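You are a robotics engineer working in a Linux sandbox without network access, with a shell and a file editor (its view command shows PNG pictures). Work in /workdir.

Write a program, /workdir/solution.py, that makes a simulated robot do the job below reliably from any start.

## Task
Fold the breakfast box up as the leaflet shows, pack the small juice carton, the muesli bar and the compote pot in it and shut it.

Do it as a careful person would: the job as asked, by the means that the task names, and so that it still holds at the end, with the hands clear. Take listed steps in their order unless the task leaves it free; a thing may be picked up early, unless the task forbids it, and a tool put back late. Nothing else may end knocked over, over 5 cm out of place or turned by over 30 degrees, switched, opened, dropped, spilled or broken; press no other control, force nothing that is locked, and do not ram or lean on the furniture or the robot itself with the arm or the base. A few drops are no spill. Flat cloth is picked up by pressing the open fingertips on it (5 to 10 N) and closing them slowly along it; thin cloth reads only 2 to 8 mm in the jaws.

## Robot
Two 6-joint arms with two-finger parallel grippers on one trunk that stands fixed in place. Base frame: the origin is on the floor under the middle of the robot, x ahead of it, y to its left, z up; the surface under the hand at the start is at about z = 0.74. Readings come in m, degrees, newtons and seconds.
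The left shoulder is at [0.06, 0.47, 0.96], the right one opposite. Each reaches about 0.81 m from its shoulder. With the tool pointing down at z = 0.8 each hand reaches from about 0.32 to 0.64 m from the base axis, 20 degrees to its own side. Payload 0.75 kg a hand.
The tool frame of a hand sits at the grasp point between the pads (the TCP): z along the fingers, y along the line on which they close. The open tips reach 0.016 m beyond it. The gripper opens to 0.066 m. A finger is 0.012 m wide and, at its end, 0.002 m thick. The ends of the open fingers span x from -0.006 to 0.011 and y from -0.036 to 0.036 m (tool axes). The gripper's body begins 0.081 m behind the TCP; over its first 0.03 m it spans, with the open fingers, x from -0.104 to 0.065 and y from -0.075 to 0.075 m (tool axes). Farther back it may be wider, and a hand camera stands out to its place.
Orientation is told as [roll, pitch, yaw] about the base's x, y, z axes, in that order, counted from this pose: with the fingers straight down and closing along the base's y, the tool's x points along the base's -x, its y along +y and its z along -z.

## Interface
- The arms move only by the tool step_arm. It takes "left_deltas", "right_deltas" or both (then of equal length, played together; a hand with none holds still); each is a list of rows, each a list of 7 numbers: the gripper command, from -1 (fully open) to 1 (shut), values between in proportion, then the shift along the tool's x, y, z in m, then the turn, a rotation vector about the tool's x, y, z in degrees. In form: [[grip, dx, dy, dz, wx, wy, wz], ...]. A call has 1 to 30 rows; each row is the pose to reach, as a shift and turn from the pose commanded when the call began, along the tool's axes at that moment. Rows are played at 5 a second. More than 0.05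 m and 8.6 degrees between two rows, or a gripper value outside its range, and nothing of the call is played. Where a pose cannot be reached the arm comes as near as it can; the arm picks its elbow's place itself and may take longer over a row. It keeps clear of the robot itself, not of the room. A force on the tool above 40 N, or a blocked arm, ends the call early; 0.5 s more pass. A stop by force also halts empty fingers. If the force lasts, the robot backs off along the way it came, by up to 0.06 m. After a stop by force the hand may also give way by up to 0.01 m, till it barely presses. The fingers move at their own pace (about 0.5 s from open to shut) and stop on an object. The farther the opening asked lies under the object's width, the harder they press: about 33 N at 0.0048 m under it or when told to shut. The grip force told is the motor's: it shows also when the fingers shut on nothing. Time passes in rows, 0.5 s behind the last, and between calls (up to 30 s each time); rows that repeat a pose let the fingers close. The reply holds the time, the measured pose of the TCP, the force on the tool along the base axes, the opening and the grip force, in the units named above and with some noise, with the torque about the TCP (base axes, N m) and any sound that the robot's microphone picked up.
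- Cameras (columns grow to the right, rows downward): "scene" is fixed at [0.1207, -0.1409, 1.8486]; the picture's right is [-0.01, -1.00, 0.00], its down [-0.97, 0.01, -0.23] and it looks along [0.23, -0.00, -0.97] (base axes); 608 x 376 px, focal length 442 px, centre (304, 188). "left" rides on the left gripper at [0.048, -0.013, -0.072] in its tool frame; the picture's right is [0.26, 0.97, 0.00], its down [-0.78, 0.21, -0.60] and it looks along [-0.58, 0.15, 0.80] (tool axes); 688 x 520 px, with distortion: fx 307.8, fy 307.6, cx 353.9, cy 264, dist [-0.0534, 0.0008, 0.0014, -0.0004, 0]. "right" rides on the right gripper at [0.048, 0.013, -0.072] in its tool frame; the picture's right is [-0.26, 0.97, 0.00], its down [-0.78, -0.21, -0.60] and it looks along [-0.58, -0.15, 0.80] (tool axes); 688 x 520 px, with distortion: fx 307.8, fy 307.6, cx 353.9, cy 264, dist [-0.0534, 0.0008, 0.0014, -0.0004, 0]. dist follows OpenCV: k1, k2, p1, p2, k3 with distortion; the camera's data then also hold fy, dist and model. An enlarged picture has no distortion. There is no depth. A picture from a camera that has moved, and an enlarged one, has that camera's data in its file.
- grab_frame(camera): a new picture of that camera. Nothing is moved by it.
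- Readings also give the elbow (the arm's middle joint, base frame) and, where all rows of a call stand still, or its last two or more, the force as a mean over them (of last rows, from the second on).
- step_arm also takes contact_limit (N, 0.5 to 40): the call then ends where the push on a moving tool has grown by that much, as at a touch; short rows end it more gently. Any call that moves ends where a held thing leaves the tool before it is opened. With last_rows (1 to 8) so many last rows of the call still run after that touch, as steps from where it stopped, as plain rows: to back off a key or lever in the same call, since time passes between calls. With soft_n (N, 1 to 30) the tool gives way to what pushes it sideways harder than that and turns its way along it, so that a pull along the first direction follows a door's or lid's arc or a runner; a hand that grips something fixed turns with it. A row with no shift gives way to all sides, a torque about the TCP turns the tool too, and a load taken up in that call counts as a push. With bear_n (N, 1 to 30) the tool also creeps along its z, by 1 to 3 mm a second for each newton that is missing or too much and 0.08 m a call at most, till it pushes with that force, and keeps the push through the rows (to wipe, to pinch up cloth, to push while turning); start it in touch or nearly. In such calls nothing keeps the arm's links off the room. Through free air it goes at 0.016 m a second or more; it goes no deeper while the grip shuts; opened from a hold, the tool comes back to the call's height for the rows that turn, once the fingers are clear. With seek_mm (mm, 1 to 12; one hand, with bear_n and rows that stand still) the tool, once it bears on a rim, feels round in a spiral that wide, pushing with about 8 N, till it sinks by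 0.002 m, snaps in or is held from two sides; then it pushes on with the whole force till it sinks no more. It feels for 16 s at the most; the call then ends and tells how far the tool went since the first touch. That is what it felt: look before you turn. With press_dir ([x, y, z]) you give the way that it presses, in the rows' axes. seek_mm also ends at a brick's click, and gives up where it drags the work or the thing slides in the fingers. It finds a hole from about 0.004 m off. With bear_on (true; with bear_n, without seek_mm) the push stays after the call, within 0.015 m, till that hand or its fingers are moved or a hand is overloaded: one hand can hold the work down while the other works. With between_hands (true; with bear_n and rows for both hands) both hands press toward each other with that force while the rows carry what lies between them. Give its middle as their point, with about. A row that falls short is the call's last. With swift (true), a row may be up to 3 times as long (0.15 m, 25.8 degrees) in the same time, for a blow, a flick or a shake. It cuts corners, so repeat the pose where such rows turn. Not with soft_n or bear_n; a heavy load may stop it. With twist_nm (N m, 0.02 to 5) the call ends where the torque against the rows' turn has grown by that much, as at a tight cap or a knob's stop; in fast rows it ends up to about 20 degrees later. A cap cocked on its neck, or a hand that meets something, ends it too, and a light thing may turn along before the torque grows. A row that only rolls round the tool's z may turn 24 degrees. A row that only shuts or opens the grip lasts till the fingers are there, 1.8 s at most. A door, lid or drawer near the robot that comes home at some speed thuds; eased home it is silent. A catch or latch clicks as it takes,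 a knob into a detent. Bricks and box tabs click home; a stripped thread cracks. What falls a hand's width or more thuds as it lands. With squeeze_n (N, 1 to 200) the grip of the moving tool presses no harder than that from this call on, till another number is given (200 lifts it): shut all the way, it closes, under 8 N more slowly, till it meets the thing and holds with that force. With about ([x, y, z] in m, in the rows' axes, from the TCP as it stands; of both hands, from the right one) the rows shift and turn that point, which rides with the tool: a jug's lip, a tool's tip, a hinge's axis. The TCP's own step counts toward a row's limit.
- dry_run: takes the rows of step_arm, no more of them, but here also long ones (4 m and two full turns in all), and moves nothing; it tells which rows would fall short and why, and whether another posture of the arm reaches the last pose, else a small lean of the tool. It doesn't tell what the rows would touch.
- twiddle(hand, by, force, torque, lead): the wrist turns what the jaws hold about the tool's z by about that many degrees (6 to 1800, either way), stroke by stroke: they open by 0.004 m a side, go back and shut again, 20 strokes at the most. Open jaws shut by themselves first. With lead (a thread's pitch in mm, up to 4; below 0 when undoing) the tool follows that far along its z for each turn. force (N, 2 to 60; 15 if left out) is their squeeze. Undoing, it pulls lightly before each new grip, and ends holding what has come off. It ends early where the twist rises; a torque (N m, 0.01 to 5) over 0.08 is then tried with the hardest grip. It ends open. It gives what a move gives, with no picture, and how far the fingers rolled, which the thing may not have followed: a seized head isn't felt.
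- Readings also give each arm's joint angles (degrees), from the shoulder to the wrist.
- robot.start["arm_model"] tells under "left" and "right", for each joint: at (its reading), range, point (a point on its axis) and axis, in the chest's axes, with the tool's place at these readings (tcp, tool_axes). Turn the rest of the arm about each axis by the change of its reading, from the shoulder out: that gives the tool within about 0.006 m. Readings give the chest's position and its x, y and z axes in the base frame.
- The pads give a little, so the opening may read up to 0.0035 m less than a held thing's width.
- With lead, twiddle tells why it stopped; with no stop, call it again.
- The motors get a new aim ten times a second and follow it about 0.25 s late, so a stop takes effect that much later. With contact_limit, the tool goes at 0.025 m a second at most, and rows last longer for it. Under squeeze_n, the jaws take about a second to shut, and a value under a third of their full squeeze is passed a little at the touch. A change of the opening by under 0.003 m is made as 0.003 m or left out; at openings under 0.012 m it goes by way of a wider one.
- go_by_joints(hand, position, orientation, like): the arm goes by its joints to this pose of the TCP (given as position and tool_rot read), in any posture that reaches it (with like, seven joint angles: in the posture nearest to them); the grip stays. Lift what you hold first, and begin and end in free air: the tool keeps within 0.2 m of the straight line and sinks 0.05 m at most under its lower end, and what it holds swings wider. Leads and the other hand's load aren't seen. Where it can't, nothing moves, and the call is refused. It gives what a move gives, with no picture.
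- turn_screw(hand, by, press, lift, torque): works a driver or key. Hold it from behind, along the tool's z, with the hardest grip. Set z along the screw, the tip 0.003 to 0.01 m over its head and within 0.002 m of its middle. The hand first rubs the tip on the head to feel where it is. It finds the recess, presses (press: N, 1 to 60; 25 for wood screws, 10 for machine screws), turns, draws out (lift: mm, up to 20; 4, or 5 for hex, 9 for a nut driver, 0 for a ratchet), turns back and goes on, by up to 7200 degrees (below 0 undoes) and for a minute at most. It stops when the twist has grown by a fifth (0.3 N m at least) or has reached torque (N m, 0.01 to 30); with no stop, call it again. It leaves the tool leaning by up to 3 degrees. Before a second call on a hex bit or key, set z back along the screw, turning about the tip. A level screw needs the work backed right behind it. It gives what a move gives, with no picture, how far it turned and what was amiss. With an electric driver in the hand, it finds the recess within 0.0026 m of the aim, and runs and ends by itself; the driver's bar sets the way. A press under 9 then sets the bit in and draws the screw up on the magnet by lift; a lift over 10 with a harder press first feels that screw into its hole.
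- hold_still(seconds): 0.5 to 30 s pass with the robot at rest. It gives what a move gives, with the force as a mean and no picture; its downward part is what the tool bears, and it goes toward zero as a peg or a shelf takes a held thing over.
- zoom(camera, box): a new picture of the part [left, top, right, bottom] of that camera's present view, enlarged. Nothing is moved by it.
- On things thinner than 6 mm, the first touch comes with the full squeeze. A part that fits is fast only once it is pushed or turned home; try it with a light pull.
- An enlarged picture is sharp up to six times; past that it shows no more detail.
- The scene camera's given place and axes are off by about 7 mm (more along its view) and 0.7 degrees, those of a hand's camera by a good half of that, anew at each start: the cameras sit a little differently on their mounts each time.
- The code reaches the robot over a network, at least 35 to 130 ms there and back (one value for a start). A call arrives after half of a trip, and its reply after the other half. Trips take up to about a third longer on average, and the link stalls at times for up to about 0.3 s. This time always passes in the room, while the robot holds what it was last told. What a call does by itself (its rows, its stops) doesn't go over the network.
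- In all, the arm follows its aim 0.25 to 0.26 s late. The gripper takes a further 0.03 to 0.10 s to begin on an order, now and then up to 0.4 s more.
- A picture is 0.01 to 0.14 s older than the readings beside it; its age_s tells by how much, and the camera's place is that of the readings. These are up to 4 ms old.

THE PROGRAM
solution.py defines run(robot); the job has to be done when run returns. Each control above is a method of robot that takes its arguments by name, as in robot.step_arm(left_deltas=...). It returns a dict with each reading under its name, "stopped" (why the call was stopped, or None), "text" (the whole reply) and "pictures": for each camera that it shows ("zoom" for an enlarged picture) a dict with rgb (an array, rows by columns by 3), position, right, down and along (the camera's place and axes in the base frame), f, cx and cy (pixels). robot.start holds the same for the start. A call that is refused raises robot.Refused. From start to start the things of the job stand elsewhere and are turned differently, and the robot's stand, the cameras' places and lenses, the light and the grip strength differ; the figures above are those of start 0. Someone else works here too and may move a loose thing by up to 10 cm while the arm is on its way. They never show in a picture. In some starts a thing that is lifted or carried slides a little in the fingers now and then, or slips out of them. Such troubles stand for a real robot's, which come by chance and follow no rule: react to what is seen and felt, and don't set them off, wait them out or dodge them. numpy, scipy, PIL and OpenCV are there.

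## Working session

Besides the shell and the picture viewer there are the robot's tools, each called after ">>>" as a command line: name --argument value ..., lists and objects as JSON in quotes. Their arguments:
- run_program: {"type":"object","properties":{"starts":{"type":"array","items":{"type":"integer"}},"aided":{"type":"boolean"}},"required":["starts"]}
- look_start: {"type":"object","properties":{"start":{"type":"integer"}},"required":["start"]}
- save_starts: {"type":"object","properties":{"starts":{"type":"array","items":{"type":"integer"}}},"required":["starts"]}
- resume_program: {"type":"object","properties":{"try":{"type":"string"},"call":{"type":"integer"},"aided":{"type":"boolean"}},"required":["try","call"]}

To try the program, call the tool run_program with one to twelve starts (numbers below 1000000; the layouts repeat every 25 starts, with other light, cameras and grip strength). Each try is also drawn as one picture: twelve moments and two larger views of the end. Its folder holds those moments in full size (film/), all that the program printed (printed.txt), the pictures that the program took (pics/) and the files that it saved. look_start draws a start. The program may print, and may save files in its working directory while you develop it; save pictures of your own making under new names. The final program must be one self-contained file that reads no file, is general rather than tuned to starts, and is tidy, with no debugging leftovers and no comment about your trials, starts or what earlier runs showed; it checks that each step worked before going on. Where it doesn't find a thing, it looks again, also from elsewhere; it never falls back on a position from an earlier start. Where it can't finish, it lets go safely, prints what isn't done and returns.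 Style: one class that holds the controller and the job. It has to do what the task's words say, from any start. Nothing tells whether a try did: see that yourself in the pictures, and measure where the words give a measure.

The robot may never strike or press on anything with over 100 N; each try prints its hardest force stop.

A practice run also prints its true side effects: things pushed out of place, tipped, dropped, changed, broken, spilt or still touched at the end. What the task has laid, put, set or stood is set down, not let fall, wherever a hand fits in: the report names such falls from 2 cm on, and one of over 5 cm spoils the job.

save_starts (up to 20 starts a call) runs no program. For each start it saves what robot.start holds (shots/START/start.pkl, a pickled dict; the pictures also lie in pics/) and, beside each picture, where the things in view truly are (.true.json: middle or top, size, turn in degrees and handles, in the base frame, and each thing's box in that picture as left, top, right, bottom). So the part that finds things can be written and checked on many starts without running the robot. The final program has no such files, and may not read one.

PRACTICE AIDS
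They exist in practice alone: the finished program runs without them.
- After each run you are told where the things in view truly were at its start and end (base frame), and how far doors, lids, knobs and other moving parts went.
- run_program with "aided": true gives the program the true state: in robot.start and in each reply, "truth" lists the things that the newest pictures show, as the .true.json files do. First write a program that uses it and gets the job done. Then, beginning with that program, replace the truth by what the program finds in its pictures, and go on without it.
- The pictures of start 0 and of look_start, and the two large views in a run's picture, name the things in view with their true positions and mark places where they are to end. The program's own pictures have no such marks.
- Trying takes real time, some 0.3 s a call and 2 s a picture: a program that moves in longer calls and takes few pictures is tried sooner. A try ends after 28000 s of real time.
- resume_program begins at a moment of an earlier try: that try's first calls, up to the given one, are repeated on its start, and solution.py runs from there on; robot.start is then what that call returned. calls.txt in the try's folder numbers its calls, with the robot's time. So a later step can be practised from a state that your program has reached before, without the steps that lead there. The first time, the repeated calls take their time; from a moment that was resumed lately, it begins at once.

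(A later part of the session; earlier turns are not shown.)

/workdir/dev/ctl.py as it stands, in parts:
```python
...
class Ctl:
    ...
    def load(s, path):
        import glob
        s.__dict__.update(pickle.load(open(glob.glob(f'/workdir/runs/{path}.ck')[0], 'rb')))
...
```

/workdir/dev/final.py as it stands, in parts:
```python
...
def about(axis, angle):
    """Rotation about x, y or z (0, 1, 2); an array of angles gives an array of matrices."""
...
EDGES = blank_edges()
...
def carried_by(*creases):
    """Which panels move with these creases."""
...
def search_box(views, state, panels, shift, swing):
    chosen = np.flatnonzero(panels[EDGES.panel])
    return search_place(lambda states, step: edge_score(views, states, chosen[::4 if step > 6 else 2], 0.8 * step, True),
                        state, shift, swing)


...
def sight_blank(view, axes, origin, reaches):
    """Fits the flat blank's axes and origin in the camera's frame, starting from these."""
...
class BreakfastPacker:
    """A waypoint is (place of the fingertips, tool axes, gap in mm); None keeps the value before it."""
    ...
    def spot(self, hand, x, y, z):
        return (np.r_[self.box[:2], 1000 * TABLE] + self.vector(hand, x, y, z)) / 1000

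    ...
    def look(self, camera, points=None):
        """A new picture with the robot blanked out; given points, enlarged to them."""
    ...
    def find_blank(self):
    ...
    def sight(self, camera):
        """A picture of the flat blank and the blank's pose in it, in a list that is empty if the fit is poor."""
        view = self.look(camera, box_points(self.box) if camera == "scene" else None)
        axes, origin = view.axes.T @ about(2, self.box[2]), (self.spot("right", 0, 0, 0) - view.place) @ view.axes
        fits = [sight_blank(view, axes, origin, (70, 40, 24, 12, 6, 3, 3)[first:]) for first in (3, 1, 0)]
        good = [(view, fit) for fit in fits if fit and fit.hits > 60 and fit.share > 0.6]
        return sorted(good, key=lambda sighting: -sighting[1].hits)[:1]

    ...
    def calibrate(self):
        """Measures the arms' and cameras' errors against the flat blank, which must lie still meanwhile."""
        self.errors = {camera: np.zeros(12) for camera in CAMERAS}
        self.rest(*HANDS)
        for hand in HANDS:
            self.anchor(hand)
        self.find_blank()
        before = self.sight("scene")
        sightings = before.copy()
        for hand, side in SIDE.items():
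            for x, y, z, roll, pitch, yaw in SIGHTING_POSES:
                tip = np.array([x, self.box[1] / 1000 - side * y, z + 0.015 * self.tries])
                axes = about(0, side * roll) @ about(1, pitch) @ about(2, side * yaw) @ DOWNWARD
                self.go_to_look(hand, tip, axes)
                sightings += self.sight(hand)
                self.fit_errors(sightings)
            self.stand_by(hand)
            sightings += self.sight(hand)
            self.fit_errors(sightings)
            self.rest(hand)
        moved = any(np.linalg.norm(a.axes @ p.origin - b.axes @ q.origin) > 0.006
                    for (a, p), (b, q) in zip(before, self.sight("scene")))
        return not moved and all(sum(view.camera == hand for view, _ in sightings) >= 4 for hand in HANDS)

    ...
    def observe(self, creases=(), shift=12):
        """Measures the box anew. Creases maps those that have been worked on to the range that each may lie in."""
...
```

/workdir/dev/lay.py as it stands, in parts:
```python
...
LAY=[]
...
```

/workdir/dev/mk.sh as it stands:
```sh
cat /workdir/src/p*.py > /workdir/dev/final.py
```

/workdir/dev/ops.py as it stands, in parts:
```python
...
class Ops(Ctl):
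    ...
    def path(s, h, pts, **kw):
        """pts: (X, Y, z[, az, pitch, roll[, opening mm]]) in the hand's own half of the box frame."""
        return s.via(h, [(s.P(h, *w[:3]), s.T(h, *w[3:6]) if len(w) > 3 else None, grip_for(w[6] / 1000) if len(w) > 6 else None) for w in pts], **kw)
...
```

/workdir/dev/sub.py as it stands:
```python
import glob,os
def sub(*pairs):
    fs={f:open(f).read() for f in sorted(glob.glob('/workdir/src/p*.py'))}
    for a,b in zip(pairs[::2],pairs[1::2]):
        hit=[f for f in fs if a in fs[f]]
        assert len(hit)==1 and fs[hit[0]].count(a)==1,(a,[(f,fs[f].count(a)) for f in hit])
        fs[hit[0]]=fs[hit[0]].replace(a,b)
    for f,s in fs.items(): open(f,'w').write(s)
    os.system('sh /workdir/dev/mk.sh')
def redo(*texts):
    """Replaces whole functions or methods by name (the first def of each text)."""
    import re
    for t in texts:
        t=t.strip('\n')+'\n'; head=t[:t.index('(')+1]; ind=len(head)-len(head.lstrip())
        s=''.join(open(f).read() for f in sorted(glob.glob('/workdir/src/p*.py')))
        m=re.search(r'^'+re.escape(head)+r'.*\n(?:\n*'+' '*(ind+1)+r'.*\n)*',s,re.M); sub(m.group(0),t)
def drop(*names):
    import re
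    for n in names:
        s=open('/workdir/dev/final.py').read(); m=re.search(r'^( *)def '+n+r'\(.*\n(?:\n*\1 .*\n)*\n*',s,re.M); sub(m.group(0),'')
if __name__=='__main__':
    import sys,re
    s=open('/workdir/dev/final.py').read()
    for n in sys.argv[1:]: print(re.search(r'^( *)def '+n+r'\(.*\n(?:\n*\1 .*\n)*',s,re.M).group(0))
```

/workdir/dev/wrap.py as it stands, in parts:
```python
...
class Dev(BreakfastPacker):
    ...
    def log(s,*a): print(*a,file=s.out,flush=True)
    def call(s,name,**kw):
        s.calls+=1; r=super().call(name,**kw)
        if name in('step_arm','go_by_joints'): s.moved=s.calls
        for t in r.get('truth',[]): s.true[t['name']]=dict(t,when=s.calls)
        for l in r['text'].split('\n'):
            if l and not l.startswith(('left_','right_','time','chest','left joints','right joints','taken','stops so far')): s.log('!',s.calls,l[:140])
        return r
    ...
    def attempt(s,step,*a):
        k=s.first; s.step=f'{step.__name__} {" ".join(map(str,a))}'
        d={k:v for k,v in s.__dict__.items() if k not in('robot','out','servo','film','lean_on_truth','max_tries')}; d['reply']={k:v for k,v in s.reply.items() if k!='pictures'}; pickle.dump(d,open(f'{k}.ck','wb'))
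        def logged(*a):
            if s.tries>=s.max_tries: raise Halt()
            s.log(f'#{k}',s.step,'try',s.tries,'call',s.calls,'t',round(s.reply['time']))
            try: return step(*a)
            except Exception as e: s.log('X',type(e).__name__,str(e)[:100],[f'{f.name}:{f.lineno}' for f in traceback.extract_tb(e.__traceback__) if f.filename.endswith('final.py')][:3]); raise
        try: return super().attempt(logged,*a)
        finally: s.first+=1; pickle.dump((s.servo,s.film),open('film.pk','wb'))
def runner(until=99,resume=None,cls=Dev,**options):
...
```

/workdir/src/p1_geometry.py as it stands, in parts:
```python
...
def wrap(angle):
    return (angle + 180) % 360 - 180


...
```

>>> run_program --starts '[14,17,6]' --aided true

```text
start 14: the program ran to its end; ended at 228 s after 147 calls; force stops 0; side effects: none; picture: runs/064_start14/film.png
truly, at the start (base frame, m): breakfast box middle [0.292, 0.058, 0.741], turned -88.0 degrees; small juice carton middle [0.486, -0.257, 0.756], turned 114.0 degrees; breakfast box inside top [0.296, 0.058, 0.742], turned -88.0 degrees; muesli bar middle [0.459, 0.269, 0.749], turned 77.0 degrees; compote pot middle [0.666, -0.156, 0.757], turned 39.0 degrees; breakfast box right outer wall middle [0.297, -0.077, 0.741], turned to 0.0 degrees (shut 90.0, open 0.0); breakfast box right wall top middle [0.298, -0.108, 0.741], turned to 0.0 degrees (shut 90.0, open 0.0); breakfast box left outer wall middle [0.288, 0.193, 0.741], turned to 0.0 degrees (shut 90.0, open 0.0); breakfast box right inner wall middle [0.299, -0.139, 0.741], turned to 0.0 degrees (shut 90.0, open 0.0); breakfast box right front ear middle [0.211, -0.074, 0.741], turned to -0.0 degrees (shut 90.0, open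 0.0); breakfast box left back ear middle [0.374, 0.19, 0.741], turned to 0.0 degrees (shut 90.0, open 0.0); breakfast box left wall top middle [0.287, 0.224, 0.741], turned to 0.0 degrees (shut 90.0, open 0.0); breakfast box left inner wall middle [0.286, 0.255, 0.741], turned to 0.0 degrees (shut 90.0, open 0.0); breakfast box right back ear middle [0.383, -0.069, 0.741], turned to 0.0 degrees (shut 90.0, open 0.0); breakfast box left front ear middle [0.202, 0.184, 0.741], turned to -0.0 degrees (shut 90.0, open 0.0); breakfast box back wall middle [0.38, 0.061, 0.741], turned to -0.0 degrees (shut 90.0, open 0.0)
truly, at the end (base frame, m): breakfast box middle [0.292, 0.058, 0.741], turned -88.0 degrees; small juice carton middle [0.486, -0.257, 0.756], turned 114.0 degrees; breakfast box inside top [0.296, 0.058, 0.742], turned -88.0 degrees; muesli bar middle [0.459, 0.269, 0.749], turned 77.0 degrees; compote pot middle [0.666, -0.156, 0.757], turned 39.0 degrees; breakfast box left inner wall middle [0.286, 0.255, 0.741], turned to 0.0 degrees (shut 90.0, open 0.0); breakfast box left wall top middle [0.287, 0.224, 0.741], turned to 0.0 degrees (shut 90.0, open 0.0); breakfast box left outer wall middle [0.288, 0.193, 0.741], turned to 0.0 degrees (shut 90.0, open 0.0); breakfast box left front ear middle [0.202, 0.184, 0.741], turned to -0.0 degrees (shut 90.0, open 0.0); breakfast box left back ear middle [0.374, 0.19, 0.741], turned to 0.0 degrees (shut 90.0, open 0.0); breakfast box right inner wall middle [0.299, -0.139, 0.741], turned to 0.0 degrees (shut 90.0, open 0.0); breakfast box left lid wing middle [0.464, 0.183, 0.741], turned to 0.0 degrees (shut 90.0, open 0.0); breakfast box right wall top middle [0.298, -0.108, 0.741], turned to 0.0 degrees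 (shut 90.0, open 0.0)
truly, parts that move: breakfast box right outer wall turns from 90 (shut) to 0 (open) degrees: 0 at the start, 0 to 0 on the way, 0 at the end; breakfast box right wall top turns from 90 (shut) to 0 (open) degrees: 0 at the start, 0 to 0 on the way, 0 at the end; breakfast box left outer wall turns from 90 (shut) to 0 (open) degrees: 0 at the start, 0 to 0 on the way, 0 at the end; breakfast box right inner wall turns from 90 (shut) to 0 (open) degrees: 0 at the start, 0 to 0 on the way, 0 at the end; breakfast box right front ear turns from 90 (shut) to 0 (open) degrees: -0 at the start, -0 to -0 on the way, -0 at the end; breakfast box left back ear turns from 90 (shut) to 0 (open) degrees: 0 at the start, 0 to 0 on the way, 0 at the end; breakfast box left wall top turns from 90 (shut) to 0 (open) degrees: 0 at the start, 0 to 0 on the way, 0 at the end; breakfast box left inner wall turns from 90 (shut) to 0 (open) degrees: 0 at the start, 0 to 0 on the way, 0 at the end
END calibrate

start 17: the program ran to its end; ended at 241 s after 147 calls; force stops 0; side effects: none; picture: runs/064_start17/film.png
truly, at the start (base frame, m): breakfast box middle [0.397, -0.203, 0.741], turned -127.0 degrees; small juice carton middle [0.364, -0.395, 0.758], turned 166.0 degrees; breakfast box inside top [0.4, -0.206, 0.742], turned -127.0 degrees; muesli bar middle [0.434, 0.274, 0.749], turned -38.0 degrees; compote pot middle [0.698, -0.245, 0.757], turned -100.0 degrees; breakfast box left front ear middle [0.407, -0.049, 0.741], turned to -0.0 degrees (shut 90.0, open 0.0); breakfast box right wall top middle [0.295, -0.335, 0.741], turned to 0.0 degrees (shut 90.0, open 0.0); breakfast box right outer wall middle [0.314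, -0.311, 0.741], turned to -0.0 degrees (shut 90.0, open 0.0); breakfast box right inner wall middle [0.277, -0.36, 0.741], turned to 0.0 degrees (shut 90.0, open 0.0); breakfast box right back ear middle [0.386, -0.358, 0.741], turned to -0.0 degrees (shut 90.0, open 0.0); breakfast box front wall middle [0.327, -0.15, 0.741], turned to -0.0 degrees (shut 90.0, open 0.0); breakfast box right front ear middle [0.25, -0.254, 0.741], turned to -0.0 degrees (shut 90.0, open 0.0); breakfast box left outer wall middle [0.479, -0.096, 0.741], turned to -0.0 degrees (shut 90.0, open 0.0); breakfast box left wall top middle [0.498, -0.072, 0.741], turned to -0.0 degrees (shut 90.0, open 0.0); breakfast box left inner wall middle [0.517, -0.047, 0.741], turned to -0.0 degrees (shut 90.0, open 0.0); breakfast box right lid wing middle [0.464, -0.405, 0.741], turned to 0.0 degrees (shut 90.0, open 0.0)
truly, at the end (base frame, m): breakfast box middle [0.397, -0.203, 0.741], turned -127.0 degrees; small juice carton middle [0.364, -0.395, 0.758], turned 166.0 degrees; breakfast box inside top [0.4, -0.206, 0.742], turned -127.0 degrees; muesli bar middle [0.434, 0.274, 0.749], turned -38.0 degrees; compote pot middle [0.698, -0.245, 0.757], turned -100.0 degrees; breakfast box right inner wall middle [0.277, -0.36, 0.741], turned to 0.0 degrees (shut 90.0, open 0.0); breakfast box right wall top middle [0.295, -0.335, 0.741], turned to 0.0 degrees (shut 90.0, open 0.0); breakfast box right back ear middle [0.386, -0.358, 0.741], turned to -0.0 degrees (shut 90.0, open 0.0); breakfast box right outer wall middle [0.314, -0.311, 0.741], turned to -0.0 degrees (shut 90.0, open 0.0); breakfast box right lid wing middle [0.464, -0.405, 0.741], turned to 0.0 degrees (shut 90.0, open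 0.0); breakfast box right front ear middle [0.25, -0.254, 0.741], turned to -0.0 degrees (shut 90.0, open 0.0); breakfast box back wall middle [0.466, -0.257, 0.741], turned to -0.0 degrees (shut 90.0, open 0.0); breakfast box lid middle [0.535, -0.309, 0.741], turned to 0.0 degrees (shut 90.0, open 0.0); breakfast box front wall middle [0.327, -0.15, 0.741], turned to -0.0 degrees (shut 90.0, open 0.0); breakfast box tuck flap middle [0.601, -0.36, 0.741], turned to -0.0 degrees (shut 90.0, open 0.0)
truly, parts that move: breakfast box left front ear turns from 90 (shut) to 0 (open) degrees: -0 at the start, -0 to -0 on the way, -0 at the end; breakfast box right wall top turns from 90 (shut) to 0 (open) degrees: 0 at the start, 0 to 0 on the way, 0 at the end; breakfast box right outer wall turns from 90 (shut) to 0 (open) degrees: -0 at the start, -0 to -0 on the way, -0 at the end; breakfast box right inner wall turns from 90 (shut) to 0 (open) degrees: 0 at the start, 0 to 0 on the way, 0 at the end; breakfast box right back ear turns from 90 (shut) to 0 (open) degrees: -0 at the start, -0 to -0 on the way, -0 at the end; breakfast box front wall turns from 90 (shut) to 0 (open) degrees: -0 at the start, -0 to -0 on the way, -0 at the end; breakfast box right front ear turns from 90 (shut) to 0 (open) degrees: -0 at the start, -0 to -0 on the way, -0 at the end; breakfast box left outer wall turns from 90 (shut) to 0 (open) degrees: -0 at the start, -0 to -0 on the way, -0 at the end
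END calibrate

start 6: the program ran to its end; ended at 229 s after 147 calls; force stops 0; side effects: none; picture: runs/064_start6/film.png
truly, at the start (base frame, m): breakfast box middle [0.354, -0.154, 0.741], turned -63.0 degrees; small juice carton middle [0.335, -0.385, 0.756], turned 165.0 degrees; breakfast box inside top [0.358, -0.152, 0.742], turned -63.0 degrees; muesli bar middle [0.554, 0.322, 0.749], turned -81.0 degrees; compote pot middle [0.743, -0.317, 0.757], turned 107.0 degrees; breakfast box right inner wall middle [0.442, -0.33, 0.741], turned to 0.0 degrees (shut 90.0, open 0.0); breakfast box right wall top middle [0.428, -0.303, 0.741], turned to 0.0 degrees (shut 90.0, open 0.0); breakfast box right front ear middle [0.335, -0.308, 0.741], turned to -0.0 degrees (shut 90.0, open 0.0); breakfast box right outer wall middle [0.414, -0.275, 0.741], turned to 0.0 degrees (shut 90.0, open 0.0); breakfast box right back ear middle [0.489, -0.231, 0.741], turned to 0.0 degrees (shut 90.0, open 0.0); breakfast box left inner wall middle [0.266, 0.022, 0.741], turned to 0.0 degrees (shut 90.0, open 0.0); breakfast box left wall top middle [0.28, -0.005, 0.741], turned to 0.0 degrees (shut 90.0, open 0.0); breakfast box left outer wall middle [0.294, -0.033, 0.741], turned to 0.0 degrees (shut 90.0, open 0.0); breakfast box left back ear middle [0.373, 0.0, 0.741], turned to 0.0 degrees (shut 90.0, open 0.0); breakfast box left front ear middle [0.22, -0.077, 0.741], turned to -0.0 degrees (shut 90.0, open 0.0); breakfast box front wall middle [0.276, -0.193, 0.741], turned to 0.0 degrees (shut 90.0, open 0.0)
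truly, at the end (base frame, m): breakfast box middle [0.354, -0.154, 0.741], turned -63.0 degrees; small juice carton middle [0.335, -0.385, 0.756], turned 165.0 degrees; breakfast box inside top [0.358, -0.152, 0.742], turned -63.0 degrees; muesli bar middle [0.554, 0.322, 0.749], turned -81.0 degrees; compote pot middle [0.743, -0.317, 0.757], turned 107.0 degrees; breakfast box right front ear middle [0.335, -0.308, 0.741], turned to -0.0 degrees (shut 90.0, open 0.0); breakfast box right inner wall middle [0.442, -0.33, 0.741], turned to 0.0 degrees (shut 90.0, open 0.0); breakfast box right wall top middle [0.428, -0.303, 0.741], turned to 0.0 degrees (shut 90.0, open 0.0); breakfast box right outer wall middle [0.414, -0.275, 0.741], turned to 0.0 degrees (shut 90.0, open 0.0); breakfast box front wall middle [0.276, -0.193, 0.741], turned to 0.0 degrees (shut 90.0, open 0.0); breakfast box right back ear middle [0.489, -0.231, 0.741], turned to 0.0 degrees (shut 90.0, open 0.0)
truly, parts that move: breakfast box right inner wall turns from 90 (shut) to 0 (open) degrees: 0 at the start, 0 to 0 on the way, 0 at the end; breakfast box right wall top turns from 90 (shut) to 0 (open) degrees: 0 at the start, 0 to 0 on the way, 0 at the end; breakfast box right front ear turns from 90 (shut) to 0 (open) degrees: -0 at the start, -0 to -0 on the way, -0 at the end; breakfast box right outer wall turns from 90 (shut) to 0 (open) degrees: 0 at the start, 0 to 0 on the way, 0 at the end; breakfast box right back ear turns from 90 (shut) to 0 (open) degrees: 0 at the start, 0 to 0 on the way, 0 at the end; breakfast box left inner wall turns from 90 (shut) to 0 (open) degrees: 0 at the start, 0 to 0 on the way, 0 at the end; breakfast box left wall top turns from 90 (shut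) to 0 (open) degrees: 0 at the start, 0 to 0 on the way, 0 at the end; breakfast box left outer wall turns from 90 (shut) to 0 (open) degrees: 0 at the start, 0 to 0 on the way, 0 at the end
END calibrate
```

```bash
cd /workdir; head -8 runs/064_start14/log.txt; ls runs/064_start14/pics | head -6; cd dev; python - <<'EOF'
import pickle
from final import *
d=pickle.load(open('/workdir/shots/3/start.pkl','rb')); p=BreakfastPacker(SimpleNamespace(start=d,grab_frame=lambda camera:d)); v=p.look('scene')
s=search_box([v],p.box,carried_by('floor'),220,65); p.box=s
for sg in (1,-1):
    EDGES.along*=sg; f=sight_blank(v,v.axes.T@about(2,s[2]),(p.spot('right',0,0,0)-v.place)@v.axes,(6,3,3)); print(sg,f.hits,f.share,EDGES.bare.sum())
EOF
```

```text
#0 calibrate  try 0 call 0 t 0
. 1 rest:1 L(-519,-58,192)e(1,2,2)F(0,8,3)w66/0 R(459,-55,193)e(-1,5,3)F(0,7,2)w66/0 x292 y58 yaw-88
. 4 rest:1 L(-520,-60,189)e(0,0,-1)F(-1,1,3)w66/0 R(460,-60,188)e(0,0,-2)F(-1,-5,-2)w66/0
! 6 2.14 times; it has an f, cx and cy of its own
. 7 go_to_look:3 L(-137,81,148)e(0,0,-2)F(-6,-7,0)w66/0
c 2 ('left', 161, 0.96) [289.4  56.7 -87.9]
. 10 go_to_look:3 L(-157,77,112)e(0,1,2)F(5,9,-4)w66/0
c 3 ('left', 158, 0.95) [291.9  56.4 -88. ]
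000_left.json
000_left.png
000_right.json
000_right.png
000_scene.json
000_scene.png
1 280 0.9722222222222222 402
-1 162 0.5605536332179931 402
```

```bash
cd /workdir; grep -v '^\.' runs/064_start14/log.txt | sed -n 5,20p | tr '\n' ';'; ls runs/064_start14/pics | grep zoom | head -4; for f in $(ls runs/064_start14/pics/*zoom*.json | grep -v true | head -2); do cat $f; echo; done
```

```text
c 4 ('left', 179, 0.97) [291.8  54.4 -88. ];c 5 ('left', 213, 0.95) [291.3  53.3 -88. ];c 6 ('left', 163, 0.97) [291.4  53.6 -88. ];c 7 ('left', 130, 0.98) [291.6  53.5 -88. ];c 8 ('left', 261, 0.98) [291.6  53.7 -88. ];c 9 ('right', 167, 0.97) [294.3  55.3 -87.6];c 10 ('right', 166, 0.97) [293.5  54.9 -87.7];c 11 ('right', 163, 0.97) [292.4  55.  -87.9];c 12 ('right', 208, 0.95) [292.1  55.4 -88. ];c 13 ('right', 184, 1.0) [291.9  55.7 -88. ];c 14 ('right', 140, 0.96) [293.1  56.9 -87.9];c 15 ('right', 260, 0.99) [293.1  57.6 -88. ];! 49 2.11 times; it has an f, cx and cy of its own;#0 calibrate  try 1 call 49 t 79;! 55 2.14 times; it has an f, cx and cy of its own;c 2 ('left', 166, 0.97) [289.3  56.6 -87.9];007_zoom.json
007_zoom.png
061_zoom.json
061_zoom.png
{"position": [0.0628, -0.6805, 1.8636], "right": [0.9086, -0.4176, 0.0], "down": [-0.3282, -0.7141, -0.6183], "along": [0.2582, 0.5618, -0.7859], "f": 1103.5, "cx": 331.8, "cy": 115.4, "age_s": 0.018}
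{"position": [0.0628, -0.6805, 1.8636], "right": [0.9086, -0.4176, 0.0], "down": [-0.3282, -0.7141, -0.6183], "along": [0.2582, 0.5618, -0.7859], "f": 1090.4, "cx": 331.4, "cy": 116.2, "age_s": 0.019}
```

```bash
cd /workdir/dev; python - <<'EOF'
from sub import *
sub('''        moved = any(np.linalg.norm(a.axes @ p.origin - b.axes @ q.origin) > 0.006
                    for (a, p), (b, q) in zip(before, self.sight("scene")))''','''        moved = any(np.linalg.norm(a.origin - b.origin) > 0.008 for (_, a), (_, b) in zip(before, self.sight("scene")))''')
s=open('wrap.py').read().replace("if l and not l.startswith","if l and 'times; it has' not in l and not l.startswith"); open('wrap.py','w').write(s)
import os,pickle,sys; sys.path.insert(0,'/workdir/dev'); import wrap
from wrap import *
from lay import LAY
os.makedirs('/tmp/x',exist_ok=True); os.chdir('/tmp/x')
d=pickle.load(open('/workdir/shots/3/start.pkl','rb')); d['truth']=list(LAY[3].values()); d['pictures']['zoom']=d['pictures']['scene']; f=lambda **k:d
p=Dev(SimpleNamespace(start=d,grab_frame=f,zoom=f,step_arm=f,hold_still=f,go_by_joints=f,Refused=KeyError)); p.lean_on_truth=True; p.step='x'
p.find_blank(); t=time.time(); p.observe({'back':(0,100),'right back ear':(-30,60)}); print(time.time()-t); p.attempt(p.look_around)
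try: p.attempt(p.clear_goods)
except Halt: pass
os.system("grep -v '^[.!]' log.txt")
EOF
cat > ../solution.py <<'EOF'
import sys; sys.path.insert(0,'/workdir/dev')
import wrap
run = wrap.runner(lean_on_truth=True)
EOF
```

```text
O 1 (294,-183,-82)  share 0.69 err (0,2,0)
#0 look_around  try 0 call 7 t 0
A 2 scene pot 0.73 (623,-327) ('err', '(-3,4)', '', 0.74, 0)
A 3 scene bar 0.69 (617,180) ('err', '(-10,11)', -2, 0.74, 0)
A 4 scene juice 0.59 (500,-339) ('err', '(-2,6)', 3, 0.74, 2)
#1 clear_goods  try 0 call 9 t 0
O 5 (294,-183,-82)  share 0.68 err (-4,3,0) BAD x-4
A 6 right juice 0.60 (490,-359) ('err', '(-13,-14)', 0, 0.74, 2)
A 7 right juice 0.60 (490,-359) ('err', '(-13,-14)', 0, 0.74, 2)
X RuntimeError the juice is not in the hand ['clear_goods:1127', 'pick_up:1092']
#1 clear_goods  try 1 call 33 t 0
O 8 (294,-183,-82)  share 0.70 err (-3,2,-1)
A 9 scene juice 0.59 (500,-339) ('err', '(-2,6)', 3, 0.74, 2)
A 10 right juice 0.60 (490,-359) ('err', '(-13,-14)', 0, 0.74, 2)
A 11 right juice 0.60 (490,-359) ('err', '(-13,-14)', 0, 0.74, 2)
X RuntimeError the juice is not in the hand ['clear_goods:1127', 'pick_up:1092']
#1 clear_goods  try 2 call 60 t 0
O 12 (294,-183,-82)  share 0.70 err (-3,2,-1)
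A 13 scene juice 0.59 (500,-339) ('err', '(-2,6)', 3, 0.74, 2)
A 14 right juice 0.60 (490,-359) ('err', '(-13,-14)', 0, 0.74, 2)
A 15 right juice 0.60 (490,-359) ('err', '(-13,-14)', 0, 0.74, 2)
X RuntimeError the juice is not in the hand ['clear_goods:1127', 'pick_up:1092']
0.5826892852783203
Trouble: the juice is not in the hand
Trouble: the juice is not in the hand
Trouble: the juice is not in the hand
```

>>> run_program --starts '[14,17]' --aided true

```text
start 14: the program ran to its end; ended at 546 s after 384 calls; force stops 1, the hardest at 52 N; side effects: none; picture: runs/065_start14/film.png
truly, at the start (base frame, m): breakfast box middle [0.292, 0.058, 0.741], turned -88.0 degrees; small juice carton middle [0.486, -0.257, 0.756], turned 114.0 degrees; breakfast box inside top [0.296, 0.058, 0.742], turned -88.0 degrees; muesli bar middle [0.459, 0.269, 0.749], turned 77.0 degrees; compote pot middle [0.666, -0.156, 0.757], turned 39.0 degrees; breakfast box right outer wall middle [0.297, -0.077, 0.741], turned to 0.0 degrees (shut 90.0, open 0.0); breakfast box right wall top middle [0.298, -0.108, 0.741], turned to 0.0 degrees (shut 90.0, open 0.0); breakfast box left outer wall middle [0.288, 0.193, 0.741], turned to 0.0 degrees (shut 90.0, open 0.0); breakfast box right inner wall middle [0.299, -0.139, 0.741], turned to 0.0 degrees (shut 90.0, open 0.0); breakfast box right front ear middle [0.211, -0.074, 0.741], turned to -0.0 degrees (shut 90.0, open 0.0); breakfast box left back ear middle [0.374, 0.19, 0.741], turned to 0.0 degrees (shut 90.0, open 0.0); breakfast box left wall top middle [0.287, 0.224, 0.741], turned to 0.0 degrees (shut 90.0, open 0.0); breakfast box left inner wall middle [0.286, 0.255, 0.741], turned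 to 0.0 degrees (shut 90.0, open 0.0); breakfast box right back ear middle [0.383, -0.069, 0.741], turned to 0.0 degrees (shut 90.0, open 0.0); breakfast box left front ear middle [0.202, 0.184, 0.741], turned to -0.0 degrees (shut 90.0, open 0.0); breakfast box back wall middle [0.38, 0.061, 0.741], turned to -0.0 degrees (shut 90.0, open 0.0)
truly, at the end (base frame, m): breakfast box middle [0.33, -0.098, 0.741], turned -71.0 degrees; breakfast box inside top [0.333, -0.097, 0.742], turned -71.0 degrees; muesli bar middle [0.329, 0.422, 0.749], turned 0.0 degrees; compote pot middle [0.45, -0.485, 0.757], turned 12.0 degrees; breakfast box lid middle [0.404, -0.073, 0.855], turned to 0.5 degrees (shut 90.0, open 0.0); breakfast box back wall middle [0.39, -0.078, 0.77], turned to 79.7 degrees (shut 90.0, open 0.0); breakfast box front wall middle [0.268, -0.119, 0.769], turned to 76.6 degrees (shut 90.0, open 0.0); breakfast box tuck flap middle [0.418, -0.068, 0.937], turned to -0.0 degrees (shut 90.0, open 0.0); breakfast box left lid wing middle [0.366, 0.04, 0.857], turned to 0.0 degrees (shut 90.0, open 0.0); breakfast box right lid wing middle [0.443, -0.186, 0.857], turned to 0.2 degrees (shut 90.0, open 0.0); breakfast box left back ear middle [0.349, 0.045, 0.768], turned to -3.1 degrees (shut 90.0, open 0.0); breakfast box left inner wall middle [0.266, 0.088, 0.741], turned to -0.0 degrees (shut 90.0, open 0.0); breakfast box left wall top middle [0.276, 0.059, 0.741], turned to 0.1 degrees (shut 90.0, open 0.0); breakfast box left front ear middle [0.224, 0.002, 0.767], turned to -5.8 degrees (shut 90.0, open 0.0); breakfast box left outer wall middle [0.286, 0.029, 0.741], turned to 0.0 degrees (shut 90.0, open 0.0); breakfast box right back ear middle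 [0.431, -0.201, 0.768], turned to 1.2 degrees (shut 90.0, open 0.0)
truly, parts that move: breakfast box right outer wall turns from 90 (shut) to 0 (open) degrees: 0 at the start, 0 to 1.8 on the way, 0.6 at the end; breakfast box right wall top turns from 90 (shut) to 0 (open) degrees: 0 at the start, 0 to 4 on the way, 1.2 at the end; breakfast box left outer wall turns from 90 (shut) to 0 (open) degrees: 0 at the start, 0 to 1.3 on the way, 0 at the end; breakfast box right inner wall turns from 90 (shut) to 0 (open) degrees: 0 at the start, 0 to 0 on the way, 0 at the end; breakfast box right front ear turns from 90 (shut) to 0 (open) degrees: -0 at the start, -31.7 to 51.2 on the way, 2.6 at the end; breakfast box left back ear turns from 90 (shut) to 0 (open) degrees: 0 at the start, -18 to 0 on the way, -3.1 at the end; breakfast box left wall top turns from 90 (shut) to 0 (open) degrees: 0 at the start, 0 to 0.4 on the way, 0.1 at the end; breakfast box left inner wall turns from 90 (shut) to 0 (open) degrees: 0 at the start, 0 to 0.1 on the way, -0 at the end
Trouble: stopped in row 1 (right hand): the force on the tool passed its limit at 52 N (the readings are from after the stop); the commanded pose is now the measured one
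Trouble: a pose is beyond the left arm's joints
Trouble: a pose is beyond the left arm's joints
END fold_ear left back

start 17: the program ran to its end; ended at 487 s after 339 calls; force stops 0; side effects: none; picture: runs/065_start17/film.png
truly, at the start (base frame, m): breakfast box middle [0.397, -0.203, 0.741], turned -127.0 degrees; small juice carton middle [0.364, -0.395, 0.758], turned 166.0 degrees; breakfast box inside top [0.4, -0.206, 0.742], turned -127.0 degrees; muesli bar middle [0.434, 0.274, 0.749], turned -38.0 degrees; compote pot middle [0.698, -0.245, 0.757], turned -100.0 degrees; breakfast box left front ear middle [0.407, -0.049, 0.741], turned to -0.0 degrees (shut 90.0, open 0.0); breakfast box right wall top middle [0.295, -0.335, 0.741], turned to 0.0 degrees (shut 90.0, open 0.0); breakfast box right outer wall middle [0.314, -0.311, 0.741], turned to -0.0 degrees (shut 90.0, open 0.0); breakfast box right inner wall middle [0.277, -0.36, 0.741], turned to 0.0 degrees (shut 90.0, open 0.0); breakfast box right back ear middle [0.386, -0.358, 0.741], turned to -0.0 degrees (shut 90.0, open 0.0); breakfast box front wall middle [0.327, -0.15, 0.741], turned to -0.0 degrees (shut 90.0, open 0.0); breakfast box right front ear middle [0.25, -0.254, 0.741], turned to -0.0 degrees (shut 90.0, open 0.0); breakfast box left outer wall middle [0.479, -0.096, 0.741], turned to -0.0 degrees (shut 90.0, open 0.0); breakfast box left wall top middle [0.498, -0.072, 0.741], turned to -0.0 degrees (shut 90.0, open 0.0); breakfast box left inner wall middle [0.517, -0.047, 0.741], turned to -0.0 degrees (shut 90.0, open 0.0); breakfast box right lid wing middle [0.464, -0.405, 0.741], turned to 0.0 degrees (shut 90.0, open 0.0)
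truly, at the end (base frame, m): breakfast box middle [0.325, -0.093, 0.741], turned -71.0 degrees; small juice carton middle [0.328, -0.475, 0.756], turned -178.0 degrees; breakfast box inside top [0.329, -0.091, 0.742], turned -71.0 degrees; compote pot middle [0.327, -0.585, 0.757], turned -119.0 degrees; breakfast box lid middle [0.401, -0.066, 0.854], turned to -0.1 degrees (shut 90.0, open 0.0); breakfast box back wall middle [0.386, -0.072, 0.77], turned to 79.0 degrees (shut 90.0, open 0.0); breakfast box front wall middle [0.263, -0.115, 0.769], turned to 74.2 degrees (shut 90.0, open 0.0); breakfast box tuck flap middle [0.416, -0.061, 0.936], turned to -0.0 degrees (shut 90.0, open 0.0); breakfast box left lid wing middle [0.362, 0.047, 0.856], turned to 0.0 degrees (shut 90.0, open 0.0); breakfast box left back ear middle [0.344, 0.051, 0.768], turned to -3.2 degrees (shut 90.0, open 0.0); breakfast box right lid wing middle [0.441, -0.178, 0.856], turned to 0.2 degrees (shut 90.0, open 0.0); breakfast box left inner wall middle [0.26, 0.093, 0.741], turned to 0.0 degrees (shut 90.0, open 0.0); breakfast box left wall top middle [0.27, 0.064, 0.741], turned to 0.2 degrees (shut 90.0, open 0.0); breakfast box left front ear middle [0.218, 0.006, 0.767], turned to -5.8 degrees (shut 90.0, open 0.0); breakfast box left outer wall middle [0.28, 0.035, 0.741], turned to 0.0 degrees (shut 90.0, open 0.0); breakfast box right back ear middle [0.427, -0.194, 0.768], turned to 3.7 degrees (shut 90.0, open 0.0)
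truly, parts that move: breakfast box left front ear turns from 90 (shut) to 0 (open) degrees: -0 at the start, -17.9 to 1.2 on the way, -5.8 at the end; breakfast box right wall top turns from 90 (shut) to 0 (open) degrees: 0 at the start, 0 to 1.4 on the way, 1.2 at the end; breakfast box right outer wall turns from 90 (shut) to 0 (open) degrees: -0 at the start, -0 to 1.6 on the way, 0.6 at the end; breakfast box right inner wall turns from 90 (shut) to 0 (open) degrees: 0 at the start, 0 to 0.9 on the way, 0.8 at the end; breakfast box right back ear turns from 90 (shut) to 0 (open) degrees: -0 at the start, -31.5 to 51 on the way, 3.7 at the end; breakfast box front wall turns from 90 (shut) to 0 (open) degrees: -0 at the start, -0 to 149.5 on the way, 74.2 at the end; breakfast box right front ear turns from 90 (shut) to 0 (open) degrees: -0 at the start, -32.4 to 58.2 on the way, 3.4 at the end; breakfast box left outer wall turns from 90 (shut) to 0 (open) degrees: -0 at the start, -0 to 1.5 on the way, 0 at the end
Trouble: a pose is beyond the left arm's joints
END fold_ear left back
```

```bash
cd /workdir; grep -v '^[.c]' runs/065_start17/log.txt | tr -d "'" ; echo; grep -v '^[.cA]' runs/065_start14/log.txt | tail -n +4
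```

```text
#0 calibrate  try 0 call 0 t 0
#1 look_around  try 0 call 49 t 83
A 1 scene bar 0.00 (200,-660) (err, (-234,-934), 28, 0.74, 0)
A 2 scene juice 0.56 (365,-402) (err, (1,-7), -2, 0.74, 2)
A 3 scene pot 0.74 (701,-252) (err, (3,-7), , 0.74, 0)
A 4 right bar 0.00 (200,-660) (err, (-234,-934), 28, 0.74, 0)
A 5 right bar 0.00 (200,-660) (err, (-234,-934), 28, 0.74, 0)
A 6 right bar 0.00 (200,-660) (err, (-234,-934), 28, 0.74, 0)
A 7 right bar 0.44 (470,249) (err, (36,-25), 82, 0.74, 0)
A 8 left bar 0.10 (446,231) (err, (12,-43), 75, 0.74, 0)
A 9 left bar 0.13 (419,267) (err, (-15,-7), 1, 0.74, 0)
A 10 left bar 0.00 (755,546) (err, (321,272), 52, 0.74, 0)
A 11 left bar 0.93 (440,267) (err, (6,-7), 1, 0.74, 0)
#2 clear_goods  try 0 call 76 t 120
O 12 (397,-203,-127)  share 0.80 err (2,-5,-1) BAD y-5
A 13 right juice 0.77 (366,-400) (err, (3,-6), -2, 0.74, 2)
A 14 right juice 0.69 (365,-399) (err, (1,-4), -2, 0.74, 2)
A 15 left bar 0.96 (438,270) (err, (5,-4), 0, 0.74, 0)
A 16 left bar 0.94 (438,270) (err, (5,-4), 0, 0.74, 0)
A 17 right pot 0.96 (700,-252) (err, (2,-7), , 0.74, 0)
A 18 right pot 0.96 (698,-252) (err, (0,-7), , 0.74, 0)
#3 align_blank  try 0 call 140 t 198
O 19 (397,-203,-128)  share 0.87 err (2,-5,0) BAD y-5
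O 20 (350,-14,-99)  share 0.85 err (4,-4,0) BAD x+4 y-4
#3 align_blank  try 1 call 165 t 228
O 21 (350,-14,-99)  share 0.85 err (4,-4,0) BAD x+4 y-4
O 22 (335,-8,-92)  share 0.84 err (3,-4,-1) BAD x+3 y-4
#4 fold_wall back try 0 call 187 t 249
O 23 (339,-1,-93) Rbe14 share 0.87 err (3,-4,0) BAD y-4
O 24 (383,9,-90) back145 Rbe-23 share 0.70 err (6,-4,-1) BAD x+6 y-4 back-43 Rbe+52
O 25 (388,5,-86) back145 Lbe-6 Rbe4 share 0.91 err (3,-3,-1) BAD x+3 y-3 back-59
#5 fold_wall front try 0 call 236 t 327
O 26 (388,12,-85) back85 Lbe-6 Rfe16 Rbe4 share 0.68 err (3,-4,-1) BAD x+3 y-4 back+60
O 27 (388,8,-89) front145 back84 Lbe-6 Rfe-24 Rbe4 share 0.79 err (4,-3,0) BAD x+4
O 28 (380,8,-91) front145 back84 Lfe-6 Lbe-6 Rfe4 Rbe4 share 0.85 err (4,-4,0) BAD x+4 y-4 front-57
#6 fold_ear left back try 0 call 287 t 426
O 29 (362,4,-97) front74 back82 Lfe-6 Lbe-6 Rfe3 Rbe4 share 0.88 err (4,-4,-1) BAD x+4 y-4
O 30 (333,-41,-86) front74 back82 Lfe-6 Lbe-3 Rfe3 Rbe4 share 0.58 err (17,56,-9) BAD x+17 y+56 yaw-9 Lbe+49
#6 fold_ear left back try 1 call 308 t 452
O 31 (333,-41,-86) front74 back82 Lfe-6 Lbe-3 Rfe3 Rbe4 share 0.89 err (3,-4,-1) BAD x+3 y-4
O 32 (325,-93,-71) front74 back79 Lfe-6 Lbe-3 Rfe3 Rbe4 share 0.58 err (11,60,-11) BAD x+11 y+60 yaw-11 back+7 Lbe+40
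#6 fold_ear left back try 2 call 323 t 471
O 33 (325,-93,-71) front74 back79 Lfe-6 Lbe-3 Rfe3 Rbe4 share 0.82 err (4,-3,-1) BAD x+4 Lbe+77
X RuntimeError a pose is beyond the left arms joints [fold_ear:1342, move:776, play:748]
END 7 fold_ear left back (325,-93,-71) front74 back79 Lfe-6 Lbe-3 Rfe3 Rbe4 t 487 real 947

O 4 (292,58,-88)  share 0.86 err (1,-1,0)
! 119 right hand out of reach, approached as far as the arm can: row 2 (row 2: the arm can't take that pose from this posture; short by 0.006 m an
#3 align_blank  try 0 call 123 t 175
O 11 (292,58,-88)  share 0.86 err (1,-1,0)
O 12 (336,-9,-89)  share 0.89 err (2,1,0)
#3 align_blank  try 1 call 150 t 209
O 13 (336,-9,-89)  share 0.89 err (2,1,0)
O 14 (330,-13,-90)  share 0.88 err (2,1,0)
#4 fold_wall back try 0 call 175 t 232
O 15 (330,-16,-89) Rbe14 share 0.86 err (1,1,0)
O 16 (382,-6,-89) back145 Rbe-23 share 0.88 err (5,3,-1) BAD x+5
O 17 (409,4,-94) back91 Lbe-6 share 0.84 err (0,2,-1) BAD Rbe-10
#5 fold_wall front try 0 call 229 t 314
! 237 stopped in row 1 (right hand): the force on the tool passed its limit at 52 N (the readings are from after the stop); the commanded pose is 
X RuntimeError stopped in row 1 (right hand): the force on the tool passed its limit at 52 N (the readings are from ['fold_wall:1263', 'pry_ear:1218', 'grip:797']
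#5 fold_wall front try 1 call 247 t 337
O 18 (411,6,-95) back85 Lbe-6 share 0.84 err (1,1,0)
O 19 (409,15,-92) back84 Lbe-6 Rfe12 share 0.93 err (1,1,0)
X RuntimeError a pose is beyond the left arm's joints ['fold_wall:1273', 'move:776', 'play:748']
#5 fold_wall front try 2 call 287 t 408
O 20 (417,14,-91) front44 back83 Lbe-6 Rfe26 share 0.94 err (1,2,1)
O 21 (393,2,-90) front145 back83 Lbe-6 Rfe-23 share 0.87 err (1,-1,1) BAD Rfe-13
O 22 (379,6,-88) front144 back83 Lfe-6 Lbe-6 Rfe3 share 0.90 err (1,1,1) BAD front-56
#6 fold_ear left back try 0 call 332 t 487
O 23 (362,2,-94) front77 back82 Lfe-6 Lbe-6 Rfe3 share 0.89 err (3,0,1)
O 24 (337,-45,-84) front77 back81 Lfe-6 Lbe-3 Rfe3 share 0.49 err (18,60,-6) BAD x+18 y+60 yaw-6 back+26 Lbe+34
#6 fold_ear left back try 1 call 353 t 513
O 25 (337,-45,-84) front77 back81 Lfe-6 Lbe-3 Rfe3 share 0.90 err (2,-1,0)
O 26 (330,-98,-71) front77 back80 Lfe-6 Lbe-3 Rfe3 share 0.50 err (5,64,-9) BAD x+5 y+64 yaw-9 back+14 Lbe+38
#6 fold_ear left back try 2 call 368 t 531
O 27 (330,-98,-71) front77 back80 Lfe-6 Lbe-3 Rfe3 share 0.86 err (2,-1,0)
X RuntimeError a pose is beyond the left arm's joints ['fold_ear:1342', 'move:776', 'play:748']
END 7 fold_ear left back (330,-98,-71) front77 back80 Lfe-6 Lbe-3 Rfe3 t 546 real 1057
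```

```bash
cd /workdir; awk '/^#5/{p=1} /^#6/{p=0} p' runs/065_start14/log.txt | head -42 | cut -c3-
```

```text
 fold_wall front try 0 call 229 t 314
230 stand_by:3 L(-250,-21,133)e(-1,0,-2)F(0,-9,4)w0/26 R(250,18,151)e(1,-3,16)F(3,-7,3)w24/0
231 pry_ear:5 R(128,-82,55)e(-1,0,22)F(1,-2,3)w66/0
232 pry_ear:6 R(129,-86,28)e(0,-4,20)F(-1,1,4)w66/0
233 settle:9 R(129,-82,17)e(0,0,10)F(-2,1,3)w66/0 back86
234 settle:9 R(131,-84,8)e(1,-2,1)F(7,-5,4)w66/0
235 settle:9 R(129,-83,6)e(0,-1,-1)F(5,-2,5)w66/0
236 pry_ear:8 R(132,-84,1)e(2,-2,-2)F(0,0,29)w66/0
237 stopped in row 1 (right hand): the force on the tool passed its limit at 52 N (the readings are from after the stop); the commanded pose is 
237 pry_ear:9STOP L(-250,-21,133)e(0,0,0)F(-1,-1,1)w0/25 R(132,-84,0)e(0,0,0)F(0,0,-1)w59/0 x411
RuntimeError stopped in row 1 (right hand): the force on the tool passed its limit at 52 N (the readings are from ['fold_wall:1263', 'pry_ear:1218', 'grip:797']
238 let_go:1 L(-250,-21,133)e(0,0,0)F(-1,1,-5)w0/26
239 let_go:2grip L(-250,-21,133)e(0,0,0)F(0,1,-8)w16/0
240 let_go:4 L(-311,-25,174)e(-1,1,6)F(1,0,-7)w16/0
241 withdraw:8 L(-312,-25,203)e(0,1,4)F(2,0,-6)w16/0
242 let_go:1 R(132,-83,2)e(0,0,1)F(-7,4,-7)w50/0
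243 let_go:2grip R(132,-83,2)e(0,0,1)F(-2,2,-6)w66/0
244 let_go:4 R(132,-82,78)e(-2,1,6)F(-1,0,-6)w66/0
245 withdraw:8 R(130,-81,110)e(-1,0,7)F(0,-1,-7)w66/0
 fold_wall front try 1 call 247 t 337
248 stand_by:3 L(-250,-22,133)e(-1,0,-2)F(0,2,4)w16/0 R(250,22,134)e(1,1,-1)F(-1,8,-6)w66/0
18 (411,6,-95) back85 Lbe-6 share 0.84 err (1,1,0)
254 pry_ear:5 R(127,-83,32)e(-2,-1,-1)F(8,-5,3)w66/0
255 pry_ear:6 R(130,-82,7)e(1,0,-1)F(-1,0,4)w66/0
256 pry_ear:8 R(132,-83,1)e(3,-1,-2)F(2,-2,23)w65/0
257 pry_ear:9grip R(131,-83,1)e(2,-1,-2)F(0,0,22)w57/22 y3
258 pry_ear:13 R(127,-83,19)e(2,0,-1)F(17,-7,24)w51/8 Rfe40
259 pry_ear:14 R(124,-80,23)e(-1,3,3)F(0,-1,3)w65/0 x409 y15 yaw-92 Rfe9
260 pry_ear:15 R(129,-80,55)e(1,0,-3)F(-17,7,-6)w66/0 Rfe12
261 stand_by:3 R(250,22,136)e(0,2,1)F(0,1,3)w66/0
19 (409,15,-92) back84 Lbe-6 Rfe12 share 0.93 err (1,1,0)
267 take_ear:10 R(161,-90,37)e(1,0,-2)F(-1,1,4)w24/0
268 take_ear:11 R(161,-90,15)e(1,0,1)F(4,-4,7)w24/0
270 pin:2 L(1,-5,45)e(1,0,2)F(-1,0,3)w0/26 back84
271 pin:3 L(0,-4,10)e(0,1,1)F(-4,-4,4)w0/26
272 pin:5 L(-2,-7,1)e(-2,-2,-3)F(-4,-3,21)w0/26
273 take_ear:16 R(119,-93,28)e(2,0,-1)F(2,-2,-9)w24/0 Rfe41
274 take_ear:17grip R(121,-91,27)e(4,2,-1)F(2,1,0)w3/11 front3 Rfe51
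275 fold_wall:12 R(131,-60,35)e(0,-3,-1)F(4,-9,5)w5/10 front63 Rfe25
276 fold_wall:14grip R(133,-58,34)e(2,0,-2)F(3,-6,-1)w1/33 front77 Rfe15
277 fold_wall:16 L(-3,-8,8)e(-1,-2,-3)F(9,9,-8)w0/26 yaw-94
RuntimeError a pose is beyond the left arm's joints ['fold_wall:1273', 'move:776', 'play:748']
```

```bash
cd /workdir; cat > dev/lg.sh <<'EOF'
# lg.sh run_start first last : move lines between call numbers
awk -v a=$2 -v b=$3 '$1=="."||$1=="!"{n=$2} n>=a&&n<=b' /workdir/runs/*$1/log.txt | sed 's/^\. //' | cut -c1-150
EOF
sh dev/lg.sh 065_start14 196 223; sh dev/lg.sh 065_start17 288 302
```

```text
196 settle:9 R(160,90,16)e(0,0,2)F(1,0,4)w24/0
197 pin:2 L(0,1,45)e(0,-4,0)F(-8,-5,4)w0/25
198 pin:3 L(0,6,11)e(0,1,0)F(-8,-5,6)w0/25
199 pin:5 L(-2,5,3)e(-2,0,-2)F(-7,-3,23)w0/25
200 take_ear:16 R(118,91,22)e(1,-2,-7)F(1,0,-6)w24/0 Rbe34
201 take_ear:17grip R(120,94,21)e(3,1,-8)F(2,0,0)w2/11 x331 yaw-88 back3 Rbe45
202 fold_wall:12 R(132,58,33)e(1,0,-3)F(-7,11,-9)w2/11 back74 lid-2 Rbe17
203 fold_wall:14grip R(133,58,33)e(2,0,-3)F(-6,9,-8)w1/33 lid-7 Rbe15
204 fold_wall:16 L(-2,3,11)e(0,-1,-2)F(10,7,-8)w0/25 back77 lid-2
205 fold_wall:17 L(-199,-4,112)e(1,1,2)F(5,7,-4)w0/26
206 fold_wall:20 R(129,54,32)e(-2,-4,-4)F(3,-11,7)w1/32 x385 y2 yaw-90 Rbe13
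207 stand_by:3 L(-251,0,134)e(-1,0,-1)F(-1,-8,2)w0/26
208 fold_wall:22 R(135,36,28)e(5,1,-1)F(-3,7,5)w1/33 y-5 back145 lid-0 Rbe-23
O 16 (382,-6,-89) back145 Rbe-23 share 0.88 err (5,3,-1) BAD x+5
214 fold_wall:34 L(-139,35,64)e(1,-1,1)F(-5,-9,3)w0/26 x379 y-7 yaw-88 Lbe-11
215 fold_wall:35 L(-79,36,44)e(1,0,0)F(-7,-9,3)w0/26
216 fold_wall:36 L(-79,26,28)e(1,0,0)F(2,3,3)w0/25 x377
217 fold_wall:37 L(-82,24,20)e(-2,2,-3)F(2,4,27)w0/26 R(128,39,29)e(6,0,0)F(-6,9,-2)w1/33 back149 Lbe-18 Rbe-31
218 fold_wall:39 L(-80,35,42)e(0,-1,-2)F(0,0,-7)w0/26 R(129,40,27)e(5,-1,-2)F(4,-6,12)w1/33 x371 yaw-85 back145 Rbe-21
219 fold_wall:41 L(-202,-9,70)e(-2,1,0)F(4,8,-6)w0/26 Lbe-16
220 fold_wall:42 R(128,72,32)e(1,3,3)F(3,-7,13)w1/33 x409 y5 yaw-94 Lbe-6 Rbe3 Router2 Rridge4
221 let_go:1 R(128,72,32)e(0,0,0)F(1,-6,3)w1/33 back91
222 let_go:2grip R(129,73,32)e(1,1,0)F(2,-6,3)w24/0 Rbe1 Rridge1
223 let_go:4 R(170,68,62)e(2,2,-7)F(-4,8,-7)w24/0
288 hold_front:9 R(61,-25,80)e(1,-1,0)F(8,-7,3)w40/0 front88 back82
289 hold_front:10 R(42,-25,34)e(2,-1,1)F(8,-6,4)w40/0 front82
290 hold_front:11 R(40,-60,33)e(0,-1,0)F(-9,9,-5)w40/0 x362 y4 yaw-97 front74
291 hold_front:12grip R(41,-59,32)e(1,0,-1)F(-9,8,-6)w0/18
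292 hold_front:15 R(40,-59,33)e(0,0,0)F(5,-5,1)w0/19
293 hold_front:16 R(43,-62,25)e(3,-3,-8)F(-2,1,4)w0/18
O 29 (362,4,-97) front74 back82 Lfe-6 Lbe-6 Rfe3 Rbe4 share 0.88 err (4,-4,-1) BAD x+4 y-4
299 fold_ear:16 L(-181,98,25)e(-1,-1,-2)F(-2,-9,4)w0/16
300 fold_ear:18 L(-74,59,30)e(0,0,-1)F(-5,-7,5)w0/17 x334 y-41 yaw-87 Lbe-3
302 fold_ear:20 L(-170,38,39)e(0,1,0)F(2,7,-8)w0/17
```

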